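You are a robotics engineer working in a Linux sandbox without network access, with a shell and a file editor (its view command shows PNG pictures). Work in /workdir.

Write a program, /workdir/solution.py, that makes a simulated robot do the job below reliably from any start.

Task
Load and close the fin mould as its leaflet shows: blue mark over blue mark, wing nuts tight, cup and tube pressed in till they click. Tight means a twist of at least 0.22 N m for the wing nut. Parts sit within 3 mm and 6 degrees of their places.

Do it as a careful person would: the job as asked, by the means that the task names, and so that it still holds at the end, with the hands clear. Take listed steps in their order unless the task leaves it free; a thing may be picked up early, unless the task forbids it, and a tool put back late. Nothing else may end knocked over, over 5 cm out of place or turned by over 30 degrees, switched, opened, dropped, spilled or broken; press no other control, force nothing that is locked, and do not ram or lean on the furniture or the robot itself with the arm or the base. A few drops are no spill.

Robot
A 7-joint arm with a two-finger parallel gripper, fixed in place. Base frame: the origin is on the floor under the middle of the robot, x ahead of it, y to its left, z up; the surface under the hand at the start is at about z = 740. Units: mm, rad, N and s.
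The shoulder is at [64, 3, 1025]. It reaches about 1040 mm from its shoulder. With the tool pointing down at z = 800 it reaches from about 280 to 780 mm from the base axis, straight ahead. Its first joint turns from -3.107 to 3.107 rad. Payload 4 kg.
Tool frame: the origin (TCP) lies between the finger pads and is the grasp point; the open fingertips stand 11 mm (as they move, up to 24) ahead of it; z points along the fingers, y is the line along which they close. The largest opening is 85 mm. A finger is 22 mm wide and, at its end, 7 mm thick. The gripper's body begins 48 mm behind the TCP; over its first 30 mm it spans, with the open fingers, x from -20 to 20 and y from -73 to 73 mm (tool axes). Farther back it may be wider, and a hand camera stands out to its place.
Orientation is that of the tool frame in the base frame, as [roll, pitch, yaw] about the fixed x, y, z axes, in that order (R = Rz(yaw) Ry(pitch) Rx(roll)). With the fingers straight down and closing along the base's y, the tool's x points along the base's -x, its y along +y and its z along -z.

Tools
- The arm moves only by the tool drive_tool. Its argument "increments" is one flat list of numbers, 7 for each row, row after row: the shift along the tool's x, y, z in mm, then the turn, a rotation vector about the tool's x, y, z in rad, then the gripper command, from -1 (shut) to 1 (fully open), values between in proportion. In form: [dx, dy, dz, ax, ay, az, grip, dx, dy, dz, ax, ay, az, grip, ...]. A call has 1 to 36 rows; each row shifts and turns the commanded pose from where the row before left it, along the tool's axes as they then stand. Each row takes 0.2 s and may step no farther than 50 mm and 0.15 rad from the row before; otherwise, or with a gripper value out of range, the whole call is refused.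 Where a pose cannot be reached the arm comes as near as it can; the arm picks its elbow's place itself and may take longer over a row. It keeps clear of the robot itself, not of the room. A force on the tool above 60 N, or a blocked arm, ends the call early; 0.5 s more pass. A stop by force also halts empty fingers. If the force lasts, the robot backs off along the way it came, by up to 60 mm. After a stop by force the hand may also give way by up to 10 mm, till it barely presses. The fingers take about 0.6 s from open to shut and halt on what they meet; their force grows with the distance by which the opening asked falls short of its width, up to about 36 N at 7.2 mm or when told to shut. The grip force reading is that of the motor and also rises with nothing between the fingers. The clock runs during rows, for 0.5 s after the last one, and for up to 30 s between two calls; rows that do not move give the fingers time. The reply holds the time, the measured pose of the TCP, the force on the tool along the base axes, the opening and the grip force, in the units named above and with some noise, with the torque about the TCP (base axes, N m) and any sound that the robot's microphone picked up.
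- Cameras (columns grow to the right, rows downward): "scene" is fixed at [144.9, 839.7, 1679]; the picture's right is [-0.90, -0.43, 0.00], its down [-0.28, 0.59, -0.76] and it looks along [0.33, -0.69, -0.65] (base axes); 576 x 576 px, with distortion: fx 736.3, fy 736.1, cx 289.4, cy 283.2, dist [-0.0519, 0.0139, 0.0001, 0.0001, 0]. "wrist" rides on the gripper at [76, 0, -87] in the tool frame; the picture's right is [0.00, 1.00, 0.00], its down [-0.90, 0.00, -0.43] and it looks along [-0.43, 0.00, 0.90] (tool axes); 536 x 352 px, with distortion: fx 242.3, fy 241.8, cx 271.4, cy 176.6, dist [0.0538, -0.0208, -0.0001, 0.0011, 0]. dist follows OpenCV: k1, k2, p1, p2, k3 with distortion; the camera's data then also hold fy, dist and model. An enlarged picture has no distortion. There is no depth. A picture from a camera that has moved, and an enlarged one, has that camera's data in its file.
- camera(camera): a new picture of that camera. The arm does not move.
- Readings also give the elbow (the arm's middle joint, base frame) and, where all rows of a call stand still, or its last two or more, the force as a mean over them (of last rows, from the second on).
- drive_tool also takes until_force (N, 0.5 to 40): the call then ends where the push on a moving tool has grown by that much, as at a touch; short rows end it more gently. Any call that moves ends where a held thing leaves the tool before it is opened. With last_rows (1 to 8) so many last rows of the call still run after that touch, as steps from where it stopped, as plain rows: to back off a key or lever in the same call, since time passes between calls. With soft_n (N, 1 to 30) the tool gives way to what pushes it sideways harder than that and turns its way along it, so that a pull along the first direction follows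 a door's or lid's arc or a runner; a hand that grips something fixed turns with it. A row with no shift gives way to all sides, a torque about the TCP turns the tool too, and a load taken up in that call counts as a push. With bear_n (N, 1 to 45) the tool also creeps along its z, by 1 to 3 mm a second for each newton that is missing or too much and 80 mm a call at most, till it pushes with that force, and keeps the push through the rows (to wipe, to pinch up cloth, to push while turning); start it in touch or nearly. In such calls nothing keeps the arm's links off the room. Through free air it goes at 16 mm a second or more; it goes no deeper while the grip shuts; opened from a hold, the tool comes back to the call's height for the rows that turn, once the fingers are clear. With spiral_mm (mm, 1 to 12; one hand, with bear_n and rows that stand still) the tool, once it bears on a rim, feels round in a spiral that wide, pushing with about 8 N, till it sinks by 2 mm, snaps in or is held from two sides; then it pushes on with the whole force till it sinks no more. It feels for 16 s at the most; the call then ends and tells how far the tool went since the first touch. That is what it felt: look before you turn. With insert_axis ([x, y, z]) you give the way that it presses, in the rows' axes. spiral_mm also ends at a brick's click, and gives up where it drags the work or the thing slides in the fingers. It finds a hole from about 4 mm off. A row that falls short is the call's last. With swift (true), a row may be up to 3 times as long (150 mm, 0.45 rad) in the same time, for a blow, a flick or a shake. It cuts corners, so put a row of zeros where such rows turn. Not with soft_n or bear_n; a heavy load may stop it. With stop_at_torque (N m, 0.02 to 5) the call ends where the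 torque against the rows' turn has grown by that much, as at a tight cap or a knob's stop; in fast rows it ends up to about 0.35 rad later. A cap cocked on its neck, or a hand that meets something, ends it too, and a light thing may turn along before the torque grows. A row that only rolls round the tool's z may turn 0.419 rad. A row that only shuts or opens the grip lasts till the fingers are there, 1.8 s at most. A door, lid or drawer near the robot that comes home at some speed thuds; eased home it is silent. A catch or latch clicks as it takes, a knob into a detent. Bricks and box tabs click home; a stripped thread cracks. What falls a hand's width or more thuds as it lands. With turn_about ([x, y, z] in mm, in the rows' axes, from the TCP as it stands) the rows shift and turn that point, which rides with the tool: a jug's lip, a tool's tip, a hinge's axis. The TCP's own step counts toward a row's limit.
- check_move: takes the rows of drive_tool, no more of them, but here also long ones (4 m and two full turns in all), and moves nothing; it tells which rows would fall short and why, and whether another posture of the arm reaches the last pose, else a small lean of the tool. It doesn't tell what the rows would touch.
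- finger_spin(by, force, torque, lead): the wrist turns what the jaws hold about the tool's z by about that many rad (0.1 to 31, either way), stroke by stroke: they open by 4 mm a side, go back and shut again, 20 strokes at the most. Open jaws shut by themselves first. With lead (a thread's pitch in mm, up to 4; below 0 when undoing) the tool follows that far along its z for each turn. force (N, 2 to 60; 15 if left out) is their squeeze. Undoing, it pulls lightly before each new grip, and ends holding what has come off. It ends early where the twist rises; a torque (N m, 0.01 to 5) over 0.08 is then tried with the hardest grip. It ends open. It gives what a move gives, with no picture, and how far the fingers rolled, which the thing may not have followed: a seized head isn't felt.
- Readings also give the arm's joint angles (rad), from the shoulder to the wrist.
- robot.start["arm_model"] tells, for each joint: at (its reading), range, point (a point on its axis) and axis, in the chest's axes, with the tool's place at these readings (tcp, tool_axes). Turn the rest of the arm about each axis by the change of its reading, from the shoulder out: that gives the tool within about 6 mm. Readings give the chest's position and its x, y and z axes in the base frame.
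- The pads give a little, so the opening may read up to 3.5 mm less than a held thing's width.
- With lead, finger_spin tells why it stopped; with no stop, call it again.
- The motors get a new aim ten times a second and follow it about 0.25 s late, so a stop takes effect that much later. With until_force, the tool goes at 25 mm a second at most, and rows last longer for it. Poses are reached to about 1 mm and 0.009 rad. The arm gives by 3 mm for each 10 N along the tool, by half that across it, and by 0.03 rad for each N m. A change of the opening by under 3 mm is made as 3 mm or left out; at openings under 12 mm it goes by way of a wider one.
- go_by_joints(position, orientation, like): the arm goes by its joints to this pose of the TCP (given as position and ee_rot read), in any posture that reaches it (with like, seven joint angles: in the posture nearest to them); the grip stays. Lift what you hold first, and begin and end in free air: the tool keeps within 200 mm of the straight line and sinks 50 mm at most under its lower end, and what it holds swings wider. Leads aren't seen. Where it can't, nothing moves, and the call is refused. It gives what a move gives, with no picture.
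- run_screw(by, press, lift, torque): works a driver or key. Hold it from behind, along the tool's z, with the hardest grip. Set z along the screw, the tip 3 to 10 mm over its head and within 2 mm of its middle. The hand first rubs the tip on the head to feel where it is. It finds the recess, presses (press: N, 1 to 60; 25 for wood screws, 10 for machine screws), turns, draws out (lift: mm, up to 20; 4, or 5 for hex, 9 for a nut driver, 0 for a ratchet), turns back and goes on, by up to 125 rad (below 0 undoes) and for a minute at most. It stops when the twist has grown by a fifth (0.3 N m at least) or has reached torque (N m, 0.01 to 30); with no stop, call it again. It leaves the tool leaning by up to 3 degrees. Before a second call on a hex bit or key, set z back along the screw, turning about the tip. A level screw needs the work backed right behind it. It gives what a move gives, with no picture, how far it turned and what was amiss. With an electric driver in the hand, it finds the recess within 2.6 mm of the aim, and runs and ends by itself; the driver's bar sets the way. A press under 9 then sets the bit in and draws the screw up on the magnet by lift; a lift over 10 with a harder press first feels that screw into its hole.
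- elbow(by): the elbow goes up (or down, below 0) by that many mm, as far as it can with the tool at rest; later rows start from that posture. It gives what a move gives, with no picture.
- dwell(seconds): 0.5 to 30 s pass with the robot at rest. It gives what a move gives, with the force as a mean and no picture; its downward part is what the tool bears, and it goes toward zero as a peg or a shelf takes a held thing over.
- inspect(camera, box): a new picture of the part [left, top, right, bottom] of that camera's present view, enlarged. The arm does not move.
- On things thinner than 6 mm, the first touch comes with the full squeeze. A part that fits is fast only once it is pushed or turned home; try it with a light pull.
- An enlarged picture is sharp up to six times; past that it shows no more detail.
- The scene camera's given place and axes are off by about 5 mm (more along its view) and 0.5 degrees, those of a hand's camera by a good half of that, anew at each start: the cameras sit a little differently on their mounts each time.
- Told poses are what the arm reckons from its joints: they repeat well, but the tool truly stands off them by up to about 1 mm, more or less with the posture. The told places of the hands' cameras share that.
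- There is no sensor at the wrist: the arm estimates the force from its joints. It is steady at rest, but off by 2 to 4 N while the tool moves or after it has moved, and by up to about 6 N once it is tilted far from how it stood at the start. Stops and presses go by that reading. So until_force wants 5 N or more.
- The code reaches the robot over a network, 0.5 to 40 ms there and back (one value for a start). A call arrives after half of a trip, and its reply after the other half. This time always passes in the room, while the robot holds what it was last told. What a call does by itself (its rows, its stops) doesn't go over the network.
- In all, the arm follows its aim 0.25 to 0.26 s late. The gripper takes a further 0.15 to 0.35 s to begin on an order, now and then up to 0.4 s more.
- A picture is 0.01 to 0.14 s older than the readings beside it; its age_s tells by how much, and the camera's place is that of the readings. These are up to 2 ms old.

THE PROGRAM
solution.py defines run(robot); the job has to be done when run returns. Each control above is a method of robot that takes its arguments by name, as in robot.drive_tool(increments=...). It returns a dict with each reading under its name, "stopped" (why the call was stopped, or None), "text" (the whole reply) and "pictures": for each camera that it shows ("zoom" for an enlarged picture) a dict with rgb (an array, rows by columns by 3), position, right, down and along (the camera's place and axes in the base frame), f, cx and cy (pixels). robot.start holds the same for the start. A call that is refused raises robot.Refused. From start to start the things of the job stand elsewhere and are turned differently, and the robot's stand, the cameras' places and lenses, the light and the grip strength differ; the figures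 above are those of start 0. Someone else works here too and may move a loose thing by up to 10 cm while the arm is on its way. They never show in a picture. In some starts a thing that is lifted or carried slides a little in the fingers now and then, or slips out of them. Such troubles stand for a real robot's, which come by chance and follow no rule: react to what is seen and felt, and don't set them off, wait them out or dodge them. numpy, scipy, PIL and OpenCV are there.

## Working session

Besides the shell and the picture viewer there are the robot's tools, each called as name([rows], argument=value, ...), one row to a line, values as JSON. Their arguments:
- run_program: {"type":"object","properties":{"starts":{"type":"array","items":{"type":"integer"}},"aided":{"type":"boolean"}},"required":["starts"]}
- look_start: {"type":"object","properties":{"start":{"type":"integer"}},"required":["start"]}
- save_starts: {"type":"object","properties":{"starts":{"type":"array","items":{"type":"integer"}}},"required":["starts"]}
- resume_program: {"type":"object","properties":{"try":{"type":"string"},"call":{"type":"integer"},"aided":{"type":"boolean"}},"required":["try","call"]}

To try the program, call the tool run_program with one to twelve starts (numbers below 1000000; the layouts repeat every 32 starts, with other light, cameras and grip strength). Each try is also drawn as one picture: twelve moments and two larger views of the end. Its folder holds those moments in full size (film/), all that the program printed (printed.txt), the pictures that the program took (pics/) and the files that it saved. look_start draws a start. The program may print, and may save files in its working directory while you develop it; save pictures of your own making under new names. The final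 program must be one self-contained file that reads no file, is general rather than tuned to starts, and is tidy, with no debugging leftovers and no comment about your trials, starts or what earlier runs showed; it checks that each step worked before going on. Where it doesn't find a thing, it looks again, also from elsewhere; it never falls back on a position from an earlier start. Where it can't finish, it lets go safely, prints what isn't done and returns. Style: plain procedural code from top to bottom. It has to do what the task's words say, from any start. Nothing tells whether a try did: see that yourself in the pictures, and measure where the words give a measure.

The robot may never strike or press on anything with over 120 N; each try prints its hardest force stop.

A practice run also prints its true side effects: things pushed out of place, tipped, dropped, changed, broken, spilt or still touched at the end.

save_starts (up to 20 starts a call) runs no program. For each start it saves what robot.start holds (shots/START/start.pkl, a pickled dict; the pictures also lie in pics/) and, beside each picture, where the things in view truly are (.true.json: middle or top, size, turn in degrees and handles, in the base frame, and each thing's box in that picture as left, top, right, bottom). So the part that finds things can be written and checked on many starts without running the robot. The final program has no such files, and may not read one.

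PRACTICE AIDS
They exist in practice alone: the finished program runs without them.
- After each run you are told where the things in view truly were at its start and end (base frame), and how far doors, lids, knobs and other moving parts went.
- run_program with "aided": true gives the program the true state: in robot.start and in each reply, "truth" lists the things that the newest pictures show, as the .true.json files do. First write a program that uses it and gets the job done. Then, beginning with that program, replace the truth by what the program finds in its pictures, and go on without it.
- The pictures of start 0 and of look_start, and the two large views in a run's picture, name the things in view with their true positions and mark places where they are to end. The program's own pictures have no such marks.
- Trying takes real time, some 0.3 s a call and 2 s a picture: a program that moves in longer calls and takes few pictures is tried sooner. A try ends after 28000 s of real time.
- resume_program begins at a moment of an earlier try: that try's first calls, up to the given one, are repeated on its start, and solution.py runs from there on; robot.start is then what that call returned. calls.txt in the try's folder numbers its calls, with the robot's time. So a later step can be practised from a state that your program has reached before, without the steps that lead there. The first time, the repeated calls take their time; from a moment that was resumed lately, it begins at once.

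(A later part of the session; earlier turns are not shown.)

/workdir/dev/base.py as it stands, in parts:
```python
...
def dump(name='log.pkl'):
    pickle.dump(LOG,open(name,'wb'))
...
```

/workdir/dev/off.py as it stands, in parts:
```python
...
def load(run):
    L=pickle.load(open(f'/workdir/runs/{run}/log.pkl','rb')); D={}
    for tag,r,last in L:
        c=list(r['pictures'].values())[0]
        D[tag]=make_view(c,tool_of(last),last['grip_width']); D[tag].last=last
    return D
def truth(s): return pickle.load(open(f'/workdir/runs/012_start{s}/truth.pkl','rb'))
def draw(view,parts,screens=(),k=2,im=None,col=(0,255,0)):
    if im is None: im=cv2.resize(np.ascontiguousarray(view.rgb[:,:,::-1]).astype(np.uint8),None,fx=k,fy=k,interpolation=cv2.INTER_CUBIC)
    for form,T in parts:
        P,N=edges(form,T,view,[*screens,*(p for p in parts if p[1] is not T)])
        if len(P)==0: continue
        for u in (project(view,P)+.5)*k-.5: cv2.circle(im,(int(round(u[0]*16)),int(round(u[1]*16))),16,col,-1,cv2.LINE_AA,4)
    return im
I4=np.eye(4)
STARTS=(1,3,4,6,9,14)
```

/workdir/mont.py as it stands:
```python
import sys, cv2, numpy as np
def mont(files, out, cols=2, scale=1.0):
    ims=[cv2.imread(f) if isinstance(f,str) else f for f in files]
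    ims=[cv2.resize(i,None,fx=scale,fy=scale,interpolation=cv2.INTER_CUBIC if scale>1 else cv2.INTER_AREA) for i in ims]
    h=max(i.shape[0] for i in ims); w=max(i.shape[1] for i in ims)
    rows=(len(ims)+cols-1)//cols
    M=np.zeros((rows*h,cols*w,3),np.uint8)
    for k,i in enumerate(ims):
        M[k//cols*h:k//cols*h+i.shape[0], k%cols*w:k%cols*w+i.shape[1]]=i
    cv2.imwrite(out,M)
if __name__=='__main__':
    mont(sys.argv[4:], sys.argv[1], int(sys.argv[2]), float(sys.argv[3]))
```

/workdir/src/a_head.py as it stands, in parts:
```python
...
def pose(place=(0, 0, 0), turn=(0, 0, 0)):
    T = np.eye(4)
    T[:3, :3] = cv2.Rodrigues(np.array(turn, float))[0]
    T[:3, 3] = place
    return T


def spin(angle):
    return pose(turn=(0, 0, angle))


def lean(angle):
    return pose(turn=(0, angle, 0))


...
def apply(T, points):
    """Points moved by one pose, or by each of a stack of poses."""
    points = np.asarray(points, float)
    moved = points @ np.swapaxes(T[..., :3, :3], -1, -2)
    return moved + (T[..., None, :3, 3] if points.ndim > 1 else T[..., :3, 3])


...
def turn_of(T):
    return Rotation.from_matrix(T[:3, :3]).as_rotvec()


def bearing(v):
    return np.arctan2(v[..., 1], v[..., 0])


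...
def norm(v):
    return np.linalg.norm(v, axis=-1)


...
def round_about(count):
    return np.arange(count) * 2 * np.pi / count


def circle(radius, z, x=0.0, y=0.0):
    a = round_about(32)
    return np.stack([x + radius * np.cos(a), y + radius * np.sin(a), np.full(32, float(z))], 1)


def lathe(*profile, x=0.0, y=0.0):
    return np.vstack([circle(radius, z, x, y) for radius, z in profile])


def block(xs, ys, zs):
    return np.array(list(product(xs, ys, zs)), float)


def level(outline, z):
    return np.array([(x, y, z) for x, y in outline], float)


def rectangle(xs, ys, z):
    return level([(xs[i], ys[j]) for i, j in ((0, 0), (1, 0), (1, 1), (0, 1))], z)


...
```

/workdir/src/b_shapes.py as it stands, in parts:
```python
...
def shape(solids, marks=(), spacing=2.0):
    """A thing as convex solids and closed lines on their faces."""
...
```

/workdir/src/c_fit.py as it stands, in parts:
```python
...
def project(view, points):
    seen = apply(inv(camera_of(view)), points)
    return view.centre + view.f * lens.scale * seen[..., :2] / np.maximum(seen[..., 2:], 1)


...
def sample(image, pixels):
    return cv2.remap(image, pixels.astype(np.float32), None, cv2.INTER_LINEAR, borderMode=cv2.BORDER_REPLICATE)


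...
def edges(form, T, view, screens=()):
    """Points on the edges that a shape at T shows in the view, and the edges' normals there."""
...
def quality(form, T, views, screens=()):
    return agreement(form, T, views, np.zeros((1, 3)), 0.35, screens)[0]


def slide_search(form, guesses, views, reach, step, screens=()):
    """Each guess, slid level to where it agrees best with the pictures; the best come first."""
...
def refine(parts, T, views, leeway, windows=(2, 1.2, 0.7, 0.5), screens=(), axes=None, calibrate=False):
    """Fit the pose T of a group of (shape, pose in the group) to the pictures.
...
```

View /workdir/v/m1.png

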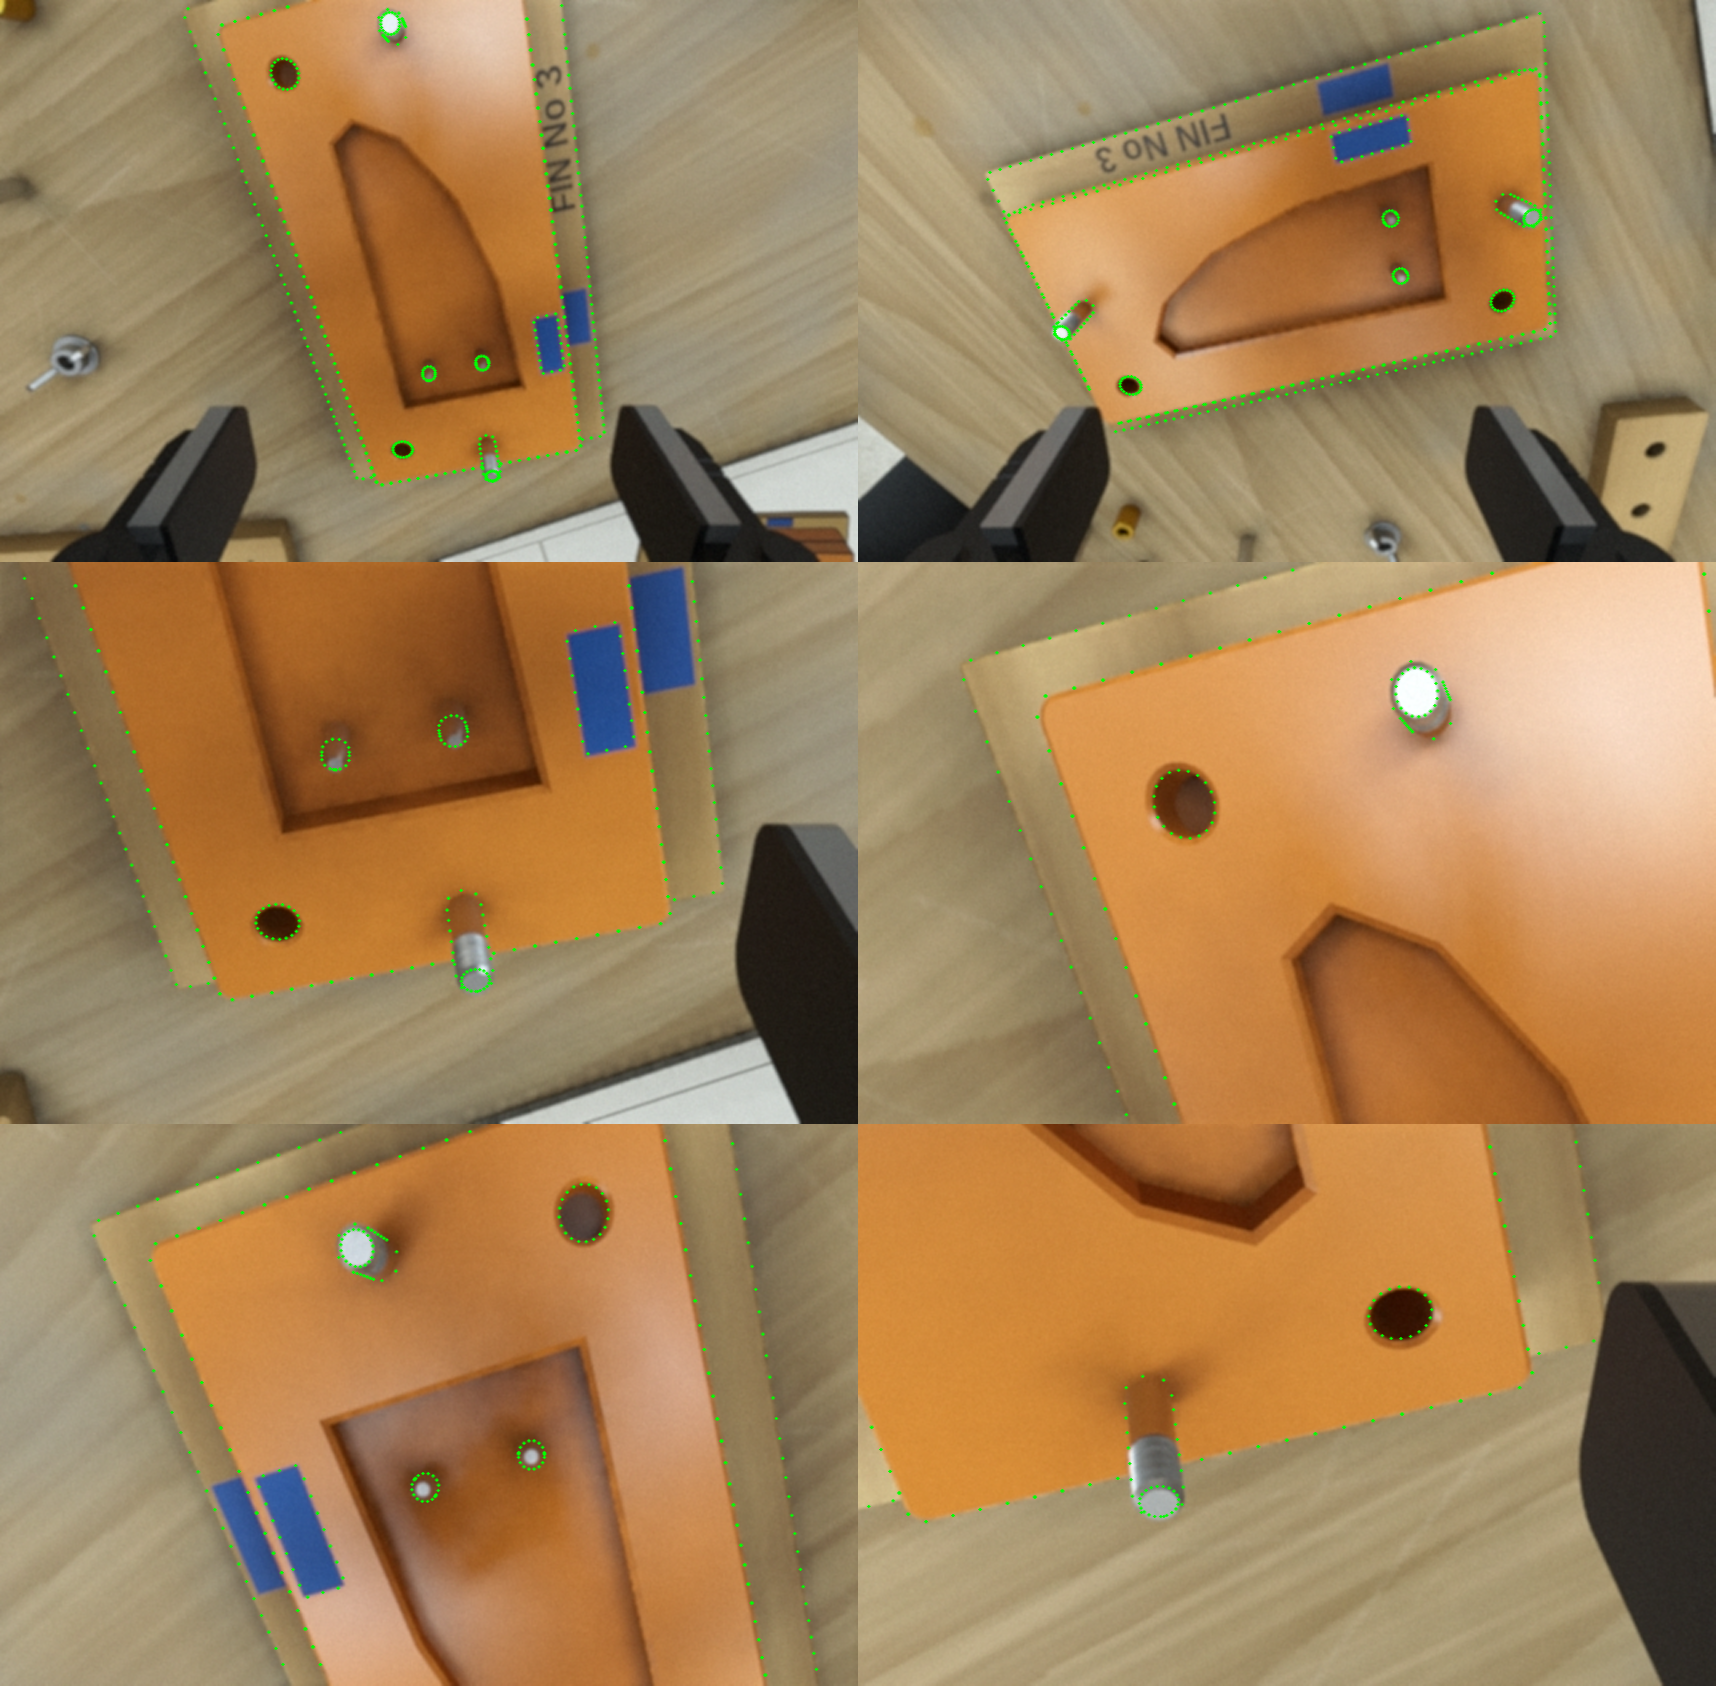

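```bash
cd /workdir/dev && cat > t2.py <<'E'
from off import *
cal={}
ims=[]
for s in STARTS:
    D=load(f'012_start{s}'); Tr=truth(s); o=Tr[0]
    lens.mount=np.eye(4); lens.scale=1.0
    T0=pose([*o['centre'][:2],BENCH])@spin(np.radians(o['yaw']))
    big=[D[f'mould{k}'] for k in range(4)]; small=[D[f'mould{k}_{j}'] for k in range(4) for j in range(2)]
    sv=[v for t,v in D.items() if t.startswith('sv')]
    t=time.time()
    T=refine([(SHAPES['base'],I4)],T0,big+sv,(5,5,0,0,0,.05),windows=(8,6,4,3,2,1.2),calibrate=True)
    T=refine([(SHAPES['base'],I4)],T,big+small+sv,(5,5,0,0,0,.05),windows=(1.2,.8,.6),calibrate=True)
    print(s,T[:3,3]-T0[:3,3],np.degrees(bearing(T[:3,0]))-o['yaw'],lens.mount[:3,3],np.degrees(turn_of(lens.mount)),lens.scale,quality(SHAPES['base'],T,small),time.time()-t)
    cal[s]=(lens.mount,lens.scale,T)
    for v in big+small:
        T1=refine([(SHAPES['base'],I4)],T,[v],(2,2,0,0,0,.02),windows=(1.2,.8,.6)); print((T1[:2,3]-T[:2,3]).round(2),end=' ')
    print()
    for i,o in enumerate(Tr):
        n=o['name'].split()[-1]
        if n in ('dowel','bush','tube','nut'):
            vs=[D[f'{n}{i}_{k}'] for k in range(2)]
            T0=pose([*o['centre'][:2],BENCH+10*(n=='tube')])@spin(np.radians(o['yaw']))
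            T1=slide_search(SHAPES[n],[T0],vs,4,.5)[0]
            T1=refine([(SHAPES[n],I4)],T1,vs,(2,2,0,0,0,.1*(n=='nut')))
            T2=refine([(SHAPES[n],I4)],T1,vs,(2,2,3,0,0,.1*(n=='nut')))
            print('   ',n,(T1[:3,3]-T0[:3,3]).round(2),(T2[:3,3]-T0[:3,3]).round(2),round(quality(SHAPES[n],T1,vs),2))
pickle.dump(cal,open('cal.pkl','wb'))
E
python3 t2.py
```

```text
1 [0.143 1.34  0.   ] -0.30950700182987134 [0.252 1.839 1.742] [-0.037 -0.128  0.23 ] 0.9949983194673174 0.7923724828987506 0.5925149917602539
[-0.07  0.02] [-0.43  0.16] [0.11 0.22] [ 0.02 -0.12] [0.21 0.09] [0.02 0.07] [-0.22 -0.11] [-0.17  0.11] [-0.03 -0.07] [-0.09 -0.42] [ 0.11 -0.03] [-0.1  -0.06] 
    dowel [0.36 1.02 0.  ] [0.14 0.56 0.81] 0.7
    dowel [-0.36  2.19 -0.  ] [-0.31  2.4  -0.36] 0.72
    bush [0.38 1.4  0.  ] [0.19 0.97 1.05] 0.89
    bush [0.35 1.42 0.  ] [0.22 0.95 1.09] 0.88
    nut [0.46 1.59 0.  ] [0.08 1.15 1.2 ] 0.67
    nut [-0.31  1.83 -0.  ] [-0.03  2.31 -1.18] 0.65
    tube [-0.03  1.38  0.  ] [-0.14  1.25  0.34] 0.78
3 [-0.462 -0.315  0.   ] -0.18076233774512218 [-2.389 -0.819  0.605] [ 0.138 -0.165  0.057] 0.9934665833594648 0.8246685245637605 0.5812857151031494
[-0.01  0.02] [-0.11  0.08] [0.17 0.13] [-0.   -0.09] [0.23 0.1 ] [ 0.32 -0.16] [ 0.09 -0.09] [ 0.57 -0.19] [0.17 0.02] [-0.09 -0.04] [-0.05  0.31] [-0.05 -0.07] 
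    dowel [-0.06  0.63  0.  ] [-0.42 -0.54  1.66] 0.62
    dowel [0.05 0.13 0.  ] [-0.1  -0.07  0.37] 0.7
    bush [-0.98  0.6   0.  ] [-0.98  0.29  0.71] 0.88
    bush [-0.5   0.26  0.  ] [-0.8  -0.04  0.85] 0.83
    nut [-0.2  0.2  0. ] [-0.62 -0.26  1.19] 0.64
    nut [0.09 0.31 0.  ] [-0.36 -0.43  1.67] 0.67
    tube [-0.29  0.79 -0.  ] [-0.05  1.01 -0.67] 0.77
4 [-0.765  0.542  0.   ] -0.2503502802729969 [3.193 1.067 3.701] [0.496 0.091 0.055] 0.9920000717934483 0.7997820335112699 0.5755276679992676
[-0.01 -0.02] [0.   0.13] [0.06 0.13] [-0.03  0.01] [ 0.09 -0.1 ] [ 0.21 -0.05] [ 0.27 -0.13] [-0.06 -0.05] [ 0.13 -0.07] [-0.29  0.04] [-0.17  0.02] [-0.7   0.28] 
    dowel [-0.88  1.46  0.  ] [-0.88  1.39  0.13] 0.69
    dowel [ 0.03  1.47 -0.  ] [ 0.17  1.66 -0.36] 0.68
    bush [-1.09  1.71  0.  ] [-1.13  1.4   0.78] 0.87
    bush [-0.14  1.13  0.  ] [-0.5   0.48  1.47] 0.87
    nut [-0.19  1.    0.  ] [-0.13  1.04 -0.09] 0.65
    nut [-0.31  1.72  0.  ] [-0.31  1.71  0.06] 0.72
    tube [-0.28  1.49  0.  ] [-0.85  0.73  1.3 ] 0.78
6 [ 0.382 -0.739 -0.   ] 0.45419333685421215 [ 1.577  2.309 -1.596] [ 0.026 -0.293  0.167] 0.999409041757552 0.8018847695230865 0.5714564323425293
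[-0.11 -0.  ] [-0.02  0.13] [-0.09  0.21] [-0.07 -0.22] [ 0.04 -0.07] [ 0.33 -0.17] [-0.04 -0.05] [ 0.2  -0.05] [-0.21 -0.07] [-0.23 -0.08] [-0.05 -0.11] [ 0.27 -0.06] 
    dowel [ 0.58  0.03 -0.  ] [ 0.88  0.67 -0.97] 0.62
    dowel [0.33 0.36 0.  ] [0.25 0.22 0.27] 0.63
    bush [1.01 0.27 0.  ] [0.73 0.11 0.73] 0.81
    bush [ 0.71 -0.3   0.  ] [ 0.29 -0.49  1.33] 0.8
    nut [ 0.68 -2.19  0.  ] [-0.77 -2.94  3.4 ] 0.51
    nut [ 0.41 -0.53 -0.  ] [ 0.7  -0.19 -1.04] 0.61
    tube [-0.03 -0.76  0.  ] [-1.22 -1.63  3.14] 0.7
9 [-2.071 -0.225  0.   ] -0.40854801971124743 [ 3.259 -0.495 -2.249] [ 0.092 -0.142 -0.19 ] 0.9919860360994082 0.8008809022475497 0.6453433036804199
[-0.04  0.06] [-0.06  0.01] [0.05 0.17] [ 0.1  -0.12] [-0.21  0.18] [ 0.19 -0.14] [0.12 0.02] [-0.19 -0.38] [ 0.11 -0.01] [-0.21 -0.48] [-0.32 -0.03] [-0.15  0.08] 
    dowel [-1.35  0.07  0.  ] [-1.53 -0.06  0.35] 0.67
    dowel [-0.89  0.06 -0.  ] [-0.74  0.21 -0.34] 0.65
    bush [-1.26  0.3   0.  ] [-1.35  0.2   0.26] 0.84
    bush [-1.16  0.28  0.  ] [-1.31  0.08  0.49] 0.82
    nut [-1.31  0.47  0.  ] [-1.71  0.17  1.19] 0.6
    nut [-1.29  1.14  0.  ] [-1.7   0.67  1.24] 0.63
    tube [-1.68 -0.09  0.  ] [-2.1  -0.41  0.83] 0.78
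14 [-0.219  0.519 -0.   ] -0.3529703674452236 [-2.168  2.816 -5.184] [-0.159  0.335 -0.009] 1.001107056044755 0.8042916410208771 0.6322379112243652
[-0.37  0.02] [ 0.02 -0.  ] [-0.17 -0.16] [0.45 0.39] [-0.23  0.17] [-0.47  0.05] [ 0.18 -0.08] [ 0.42 -0.44] [-0.28 -0.1 ] [ 0.01 -0.55] [0.22 0.63] [-0.27 -0.01] 
    dowel [0.79 0.19 0.  ] [ 0.09 -0.21  1.19] 0.67
    dowel [0.83 0.93 0.  ] [0.67 0.69 0.53] 0.72
    bush [0.77 0.42 0.  ] [ 0.31 -0.03  1.95] 0.84
    bush [0.11 0.81 0.  ] [-0.12  0.67  0.65] 0.79
    nut [0.56 1.13 0.  ] [0.07 0.78 1.06] 0.63
    nut [ 0.71  1.19 -0.  ] [ 0.74  1.23 -0.09] 0.72
    tube [0.1  0.59 0.  ] [-0.46 -0.08  2.69] 0.77
```

```bash
cd /workdir/dev && cat > t3.py <<'E'
from off import *
cal=pickle.load(open('cal.pkl','rb'))
ims={}
for s in STARTS:
    D=load(f'012_start{s}'); Tr=truth(s); lens.mount,lens.scale,_=cal[s]
    for i,o in enumerate(Tr):
        n=o['name'].split()[-1]
        if n not in ('dowel','bush','tube','nut','cup','core','top'): continue
        vs=[D[f'{n}{i}_{k}'] for k in range(2)]; F=SHAPES[n]; t=time.time()
        if n=='cup':
            G=[pose([*o['centre'][:2],BENCH+15.4])@spin(a)@lean(np.pi/2)@pose(-F.middle) for a in round_about(36)]
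            T1=slide_search(F,G,vs,8,1.5)[0]
            T1=refine([(F,I4)],T1,vs,(3,3,2,.15,.15,.15),windows=(3,3,2,1.2,.7,.5))
            print(s,n,apply(T1,F.middle),o['centre'],T1[:3,2],o['yaw'],o['tilt'],quality(F,T1,vs),time.time()-t)
        elif n in('core','top'):
            T0=pose([*o['centre'][:2],BENCH])@spin(np.radians(o['yaw']))@pose(-F.middle*[1,1,0])
            T1=refine([(F,I4)],T0,vs,(3,3,0,0,0,.05),windows=(5,3,2,1.2,.7,.5))
            print(s,n,apply(T1,F.middle)-o['centre'],np.degrees(bearing(T1[:3,0]))-o['yaw'],quality(F,T1,vs))
        else:
            T0=pose([*o['centre'][:2],BENCH+10*(n=='tube')])@spin(np.radians(o['yaw']))
            T1=slide_search(F,[T0],vs,4,.5)[0]
            T1=refine([(F,I4)],T1,vs,(2,2,0,0,0,.1*(n=='nut')))
        ims.setdefault(n,[]).extend(draw(v,[(F,T1)],k=(1.6 if n in('cup','core','top') else 3)) for v in vs)
mont(ims['cup'][:2]+ims['cup'][4:6]+ims['cup'][8:12],'/workdir/v/m1.png',2)
c=lambda im: im[200:860,500:1120]
mont([c(i) for i in ims['dowel'][4:6]+ims['bush'][4:5]+ims['nut'][4:6]+ims['tube'][2:3]],'/workdir/v/m2.png',3)
mont(ims['core'][:4]+ims['top'][:2],'/workdir/v/m3.png',2)
E
python3 t3.py
```

```text
1 core [ 0.198  1.87  -0.5  ] -0.761394016888687 0.8928910329126359
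1 top [ 0.172  1.126 -0.   ] 0.07080881876835576 0.8081349379083046
1 cup [ 654.37  -304.419  756.307] [654.0, -306.0, 755.0] [-0.001 -1.     0.005] 0.0 90 0.8766591123260499 0.3001241683959961
3 core [-0.911  0.571 -0.5  ] -0.32488318027461105 0.8299582019722407
3 top [-1.037  0.704 -0.   ] -0.10854283446954582 0.8688328660122965
3 cup [ 517.792 -209.963  756.23 ] [518.0, -210.0, 755.0] [ 0.381 -0.924  0.003] 22.0 90 0.8828005480892236 0.26172542572021484
4 core [-1.441  0.689 -0.5  ] -0.857574953265658 0.8414781353489849
4 top [-0.259  1.089  0.   ] -0.4566268974400316 0.855613820409138
4 cup [635.63   -4.496 756.73 ] [636.0, -5.0, 755.0] [0.979 0.204 0.003] 102.0 90 0.8643961695763007 0.26238322257995605
6 core [ 1.424  0.302 -0.5  ] -0.33728164741660294 0.8777753321978801
6 top [ 0.597 -0.165  0.   ] -0.08874647547085601 0.832107679217945
6 cup [ 758.681 -336.952  757.542] [759.0, -337.0, 755.0] [0.983 0.184 0.019] 101.0 90 0.8762793869030876 0.2567780017852783
9 core [-0.609  0.051 -0.5  ] -0.4383545846331032 0.8149475971847878
9 top [-1.61  -0.114  0.   ] -0.06920581423868555 0.8251460599815629
9 cup [ 718.112 -143.235  755.985] [720.0, -144.0, 755.0] [-0.991  0.132  0.001] -97.0 90 0.8555571261409873 0.26070237159729004
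14 core [ 0.886  1.064 -0.5  ] -0.1926709338410575 0.837776199696324
14 top [ 0.742 -0.263 -0.   ] -0.1982318978298636 0.8321003430603048
14 cup [ 582.533 -295.539  753.001] [579.0, -294.0, 759.0] [-0.835  0.548 -0.046] -32.0 102 0.4953305167526915 0.26407456398010254
```

View /workdir/v/m2.png

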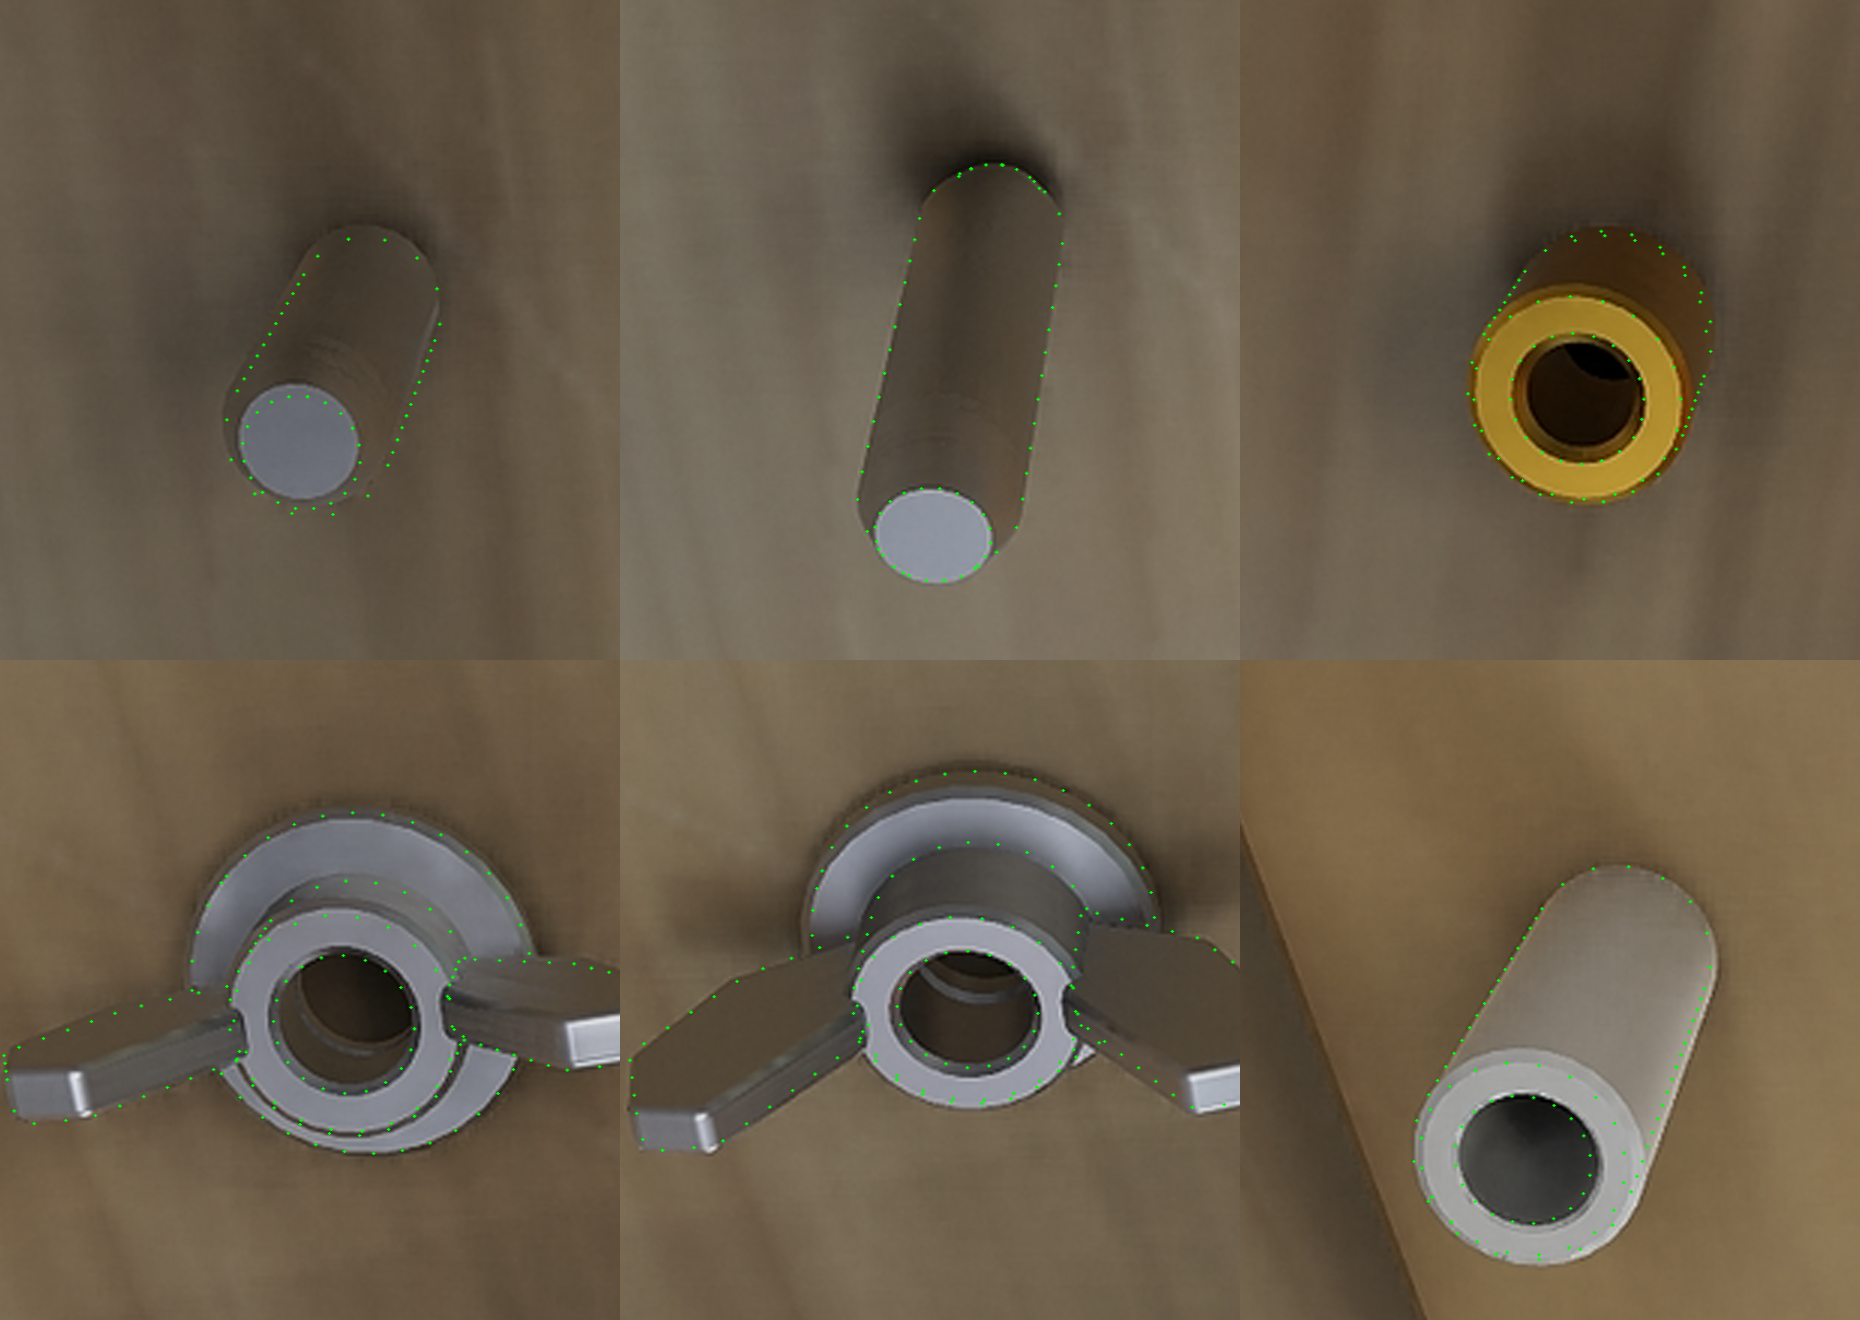

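View /workdir/v/m3.png

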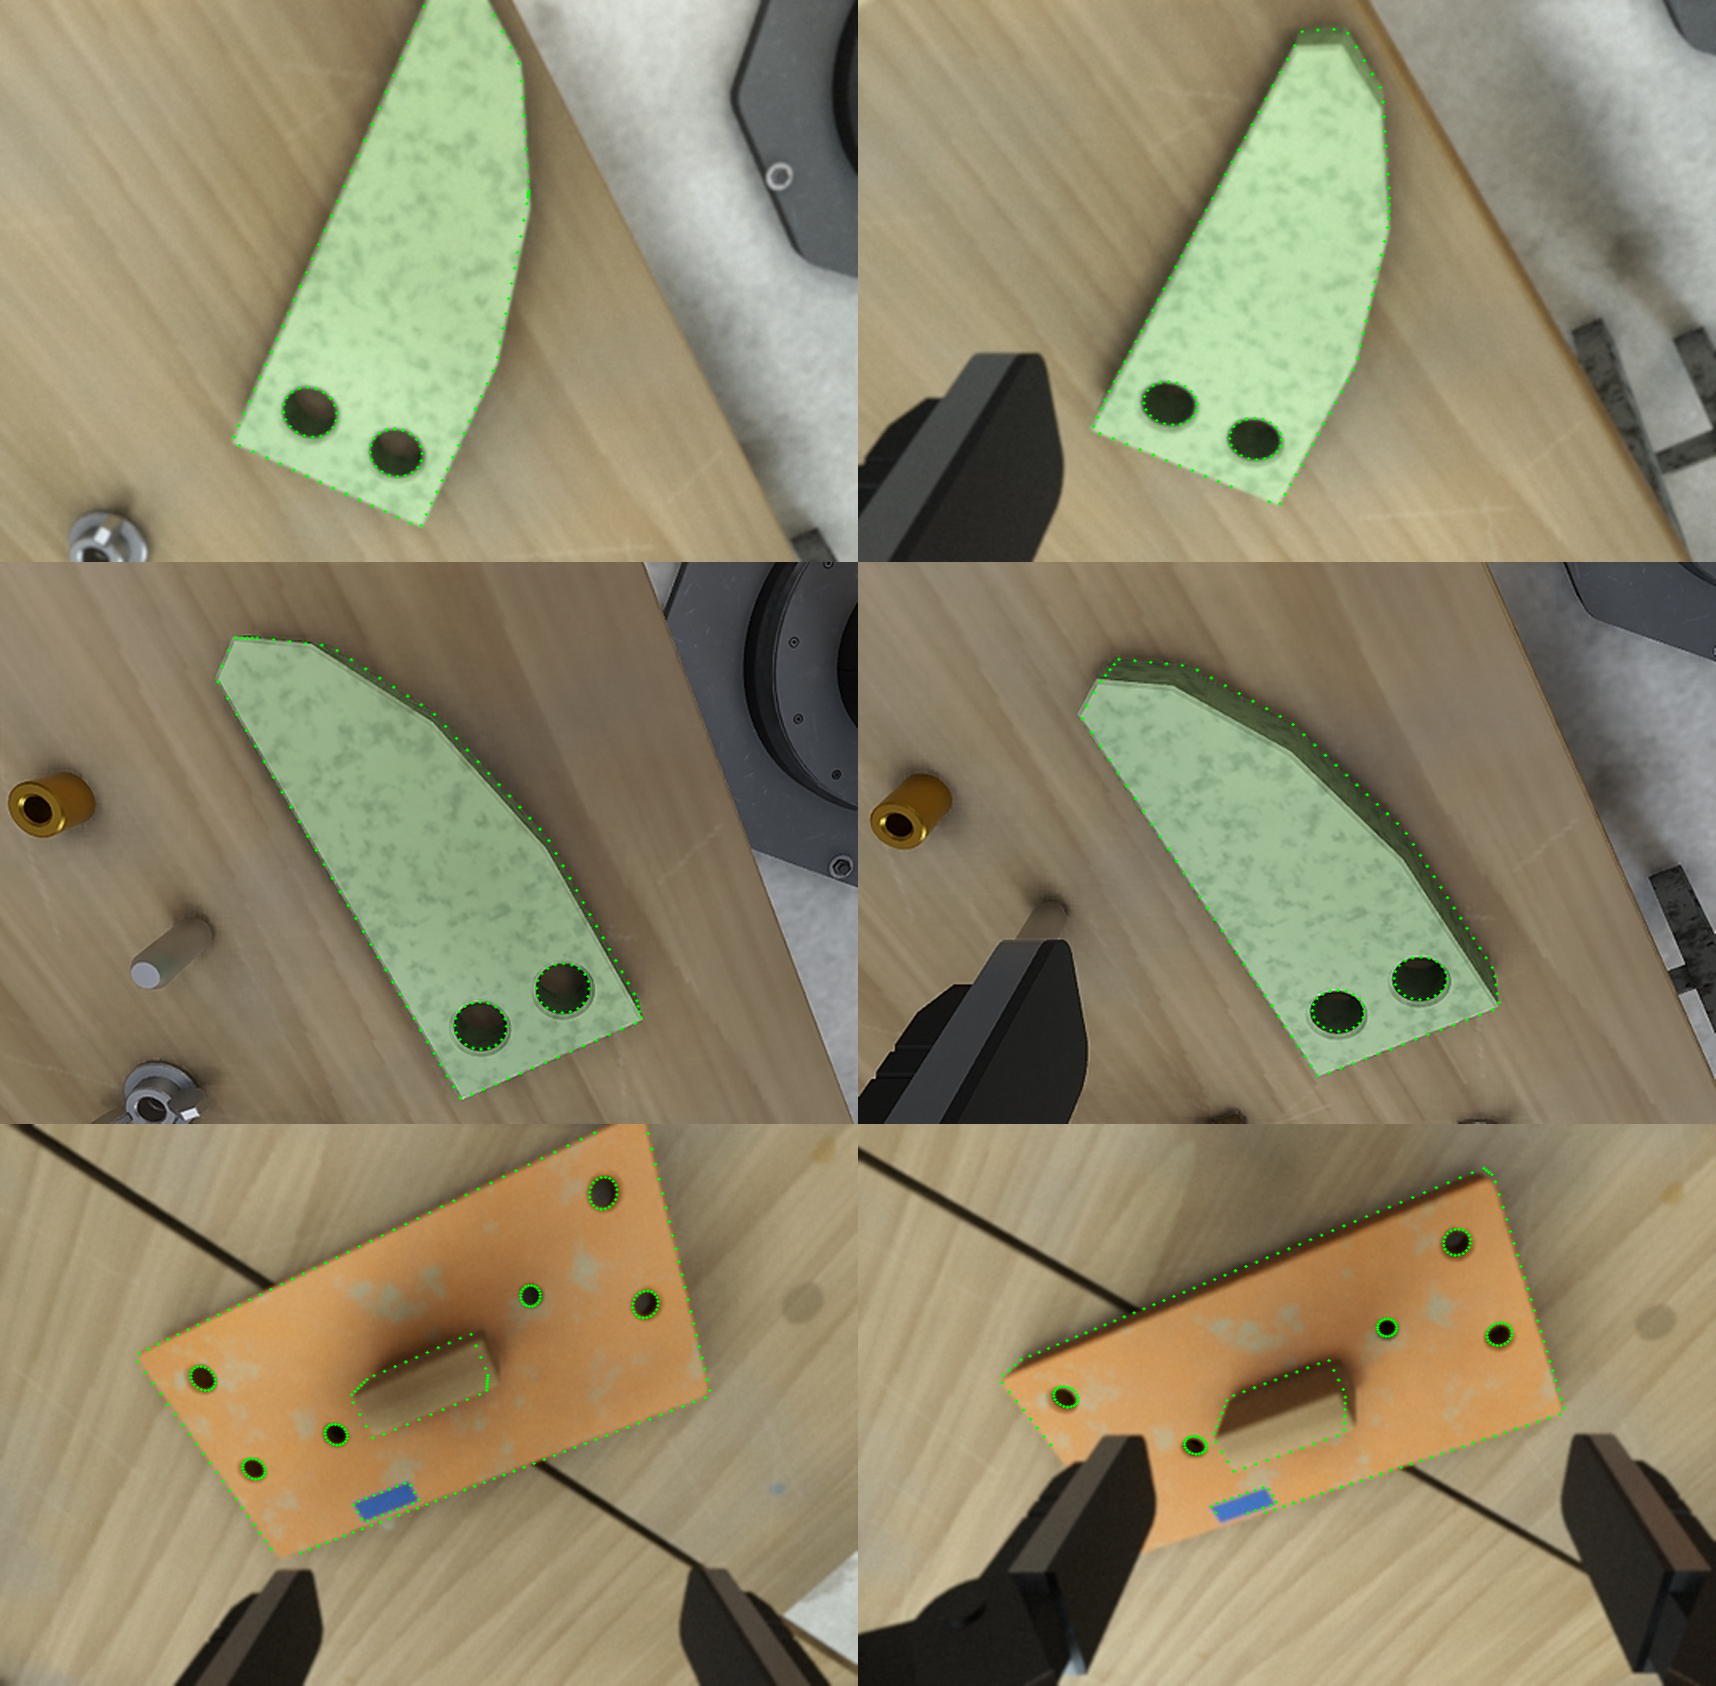

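```bash
cd /workdir/dev && cat > t4.py <<'E'
from off import *
from scipy.optimize import minimize
cal=pickle.load(open('cal.pkl','rb'))
print({o['name']:o['size'] for o in truth(1)})
MK={
'dowel':(lambda p: shape([lathe((p[0],0),(p[1],p[2]),(p[1],36-p[2]),(p[0],36))],[circle(p[0],0),circle(p[0],36)],1),[3.5,5,4.5]),
'bush':(lambda p: shape([lathe((p[1],0),(p[0],p[3]),(p[0],17-p[3]),(p[1],17))],[circle(r,z) for r in (p[2],p[1]) for z in (0,17)],1),[7,6.4,4.1,.6]),
'cup':(lambda p: shape([lathe((p[0]-p[5],p[1]),(p[0],p[1]+p[5]),(p[0],p[6]-.3),(p[0]-.3,p[6])),lathe((p[2]-p[3],0),(p[2],p[3]),(p[2],p[1]))],[circle(p[4],p[6])],1),[15.8,8,4.8,.7,14,.6,40]),
'tube':(lambda p: shape([lathe((p[0],8),(p[0],50-p[3]),(p[1],50))],[circle(p[2],50),circle(p[1],50)],1),[6.4,5.8,3.9,.6]),
'top':(lambda p: shape([np.vstack([block((-110+p[2],110-p[2]),(-55+p[2],55-p[2]),(0,18)),block((-110,110),(-55,55),(p[2],18-p[2]))]),block((p[0],p[1]),(-9,9),(18,48))],
        [rectangle((p[3],p[4]),(p[5],p[6]),18),circle(p[7],18-p[8],*CUP_HOLE),circle(p[9],18-p[8],*VENT)]+[circle(p[10],18-p[11],x,y) for x,y in DOWEL_HOLES+STUDS],2),[-24,28,.5,-60,-30,-52,-41,5,1,4,5.2,1.5]),
'core':(lambda p: shape([np.vstack([level(np.reshape(p[:14],(7,2)),z) for z in (0,17)])],[circle(p[14],17-p[15],0,y) for y in (-13,13)],2),[*np.ravel(FIN),7.4,1.3]),
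'nut':(lambda p: shape([lathe((p[0],0),(p[0],p[1])),lathe((p[2],p[1]),(p[2],p[3]-.4),(p[5],p[3]))]+[np.array([(side*x,y,z) for x,z in [(7,2.5),*np.reshape(p[7:15],(4,2)),(7,11)] for y in (-p[6],p[6])]) for side in (-1,1)],[circle(p[4],p[3]),circle(p[5],p[3]),circle(p[15],p[1])],1),[11.5,2.5,7.5,11,4.7,7,1.5,15,7,21.3,15,19.5,21.5,15,21.5,11]),
}
DATA={s:load(f'012_start{s}') for s in STARTS}
def strength(F,T,v):
    P,N=edges(F,T,v); u=project(v,P)[:,None]; h=N[:,None]*.75
    return np.sqrt(norm(sample(v.colour,u+h)-sample(v.colour,u-h))).mean()
for n in sys.argv[1:]:
    mk,p=MK[n]; p=np.array(p,float); inst=[]; F=mk(p)
    for s in STARTS:
        lens.mount,lens.scale,_=cal[s]
        for i,o in enumerate(truth(s)):
            if o['name'].split()[-1]!=n or (n=='cup' and s==14): continue
            vs=[DATA[s][f'{n}{i}_{k}'] for k in range(2)]
            if n=='cup':
                T=pose([*o['centre'][:2],BENCH+15.8])@spin(np.radians(o['yaw']-90))@lean(np.pi/2)@pose(-F.middle)
            else: T=pose([*o['centre'][:2],BENCH+10*(n=='tube')])@spin(np.radians(o['yaw']))@pose(-F.middle*[1,1,0])
            T=slide_search(F,[T],vs,4,1)[0]
            for v in vs: inst.append([s,v,T])
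    for it in range(4):
        F=mk(p)
        for I in inst:
            lens.mount,lens.scale,_=cal[I[0]]
            I[2]=refine([(F,I4)],I[2],[I[1]],(2,2,0,0,0,.05),windows=(2,1.2,.7,.5) if it==0 else (.7,.5))
        def sc(p):
            F=mk(p); t=0
            for s,v,T in inst:
                lens.mount,lens.scale,_=cal[s]; t+=strength(F,T,v)
            return t/len(inst)
        for k in range(len(p)):
            d=np.array([-.3,-.15,0,.15,.3]); y=[sc(p+np.eye(len(p))[k]*e) for e in d]; c=np.polyfit(d,y,2)
            p[k]+=np.clip(-c[1]/2/c[0],-.3,.3) if c[0]<0 else d[np.argmax(y)]
    print(n,p.round(2).tolist(),sc(p))
E
(python3 t4.py dowel bush cup top > /tmp/a.txt &  python3 t4.py tube core nut > /tmp/b.txt; wait); cat /tmp/a.txt; tail -n +2 /tmp/b.txt
```

```text
{'fin mould': [244.0, 146.0, 60.0], 'steel dowel': [10.0, 10.0, 36.0], 'brass bush': [14.0, 13.0, 17.0], 'green fin core': [132.0, 58.0, 17.0], 'mould top': [220.0, 110.0, 48.0], 'wing nut': [42.0, 23.0, 22.0], 'red pouring cup': [32.0, 30.0, 40.0], 'white vent tube': [13.0, 12.0, 50.0], 'fin mould leaflet': [420.0, 193.0, 265.0], 'drilled block': [196.0, 48.0, 18.0], 'zinc anode': [72.0, 34.0, 16.0], 'black cleat': [80.0, 22.0, 17.0]}
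dowel [3.58, 5.04, 4.05] 0.30446923
bush [6.94, 6.53, 4.13, 0.35] 0.4216294
cup [15.98, 7.95, 4.82, 0.41, 13.67, 0.77, 40.02] 0.46684727
top [-23.5, 29.2, 0.41, -60.29, -30.06, -52.13, -41.27, 5.1, 0.34, 4.1, 5.11, 1.09] 0.4281548
tube [6.48, 6.48, 3.94, 0.52] 0.39867648
core [-18.24, 28.72, 108.6, 26.52, 114.07, 17.88, 104.26, 2.3, 78.78, -13.97, 37.67, -25.9, -17.84, -29.13, 7.58, 0.72] 0.4242899
nut [11.5, 2.89, 6.67, 10.89, 4.91, 7.41, 1.61, 15.86, 6.99, 21.0, 14.73, 19.69, 20.77, 14.6, 21.41, 11.56] 0.36635736
```

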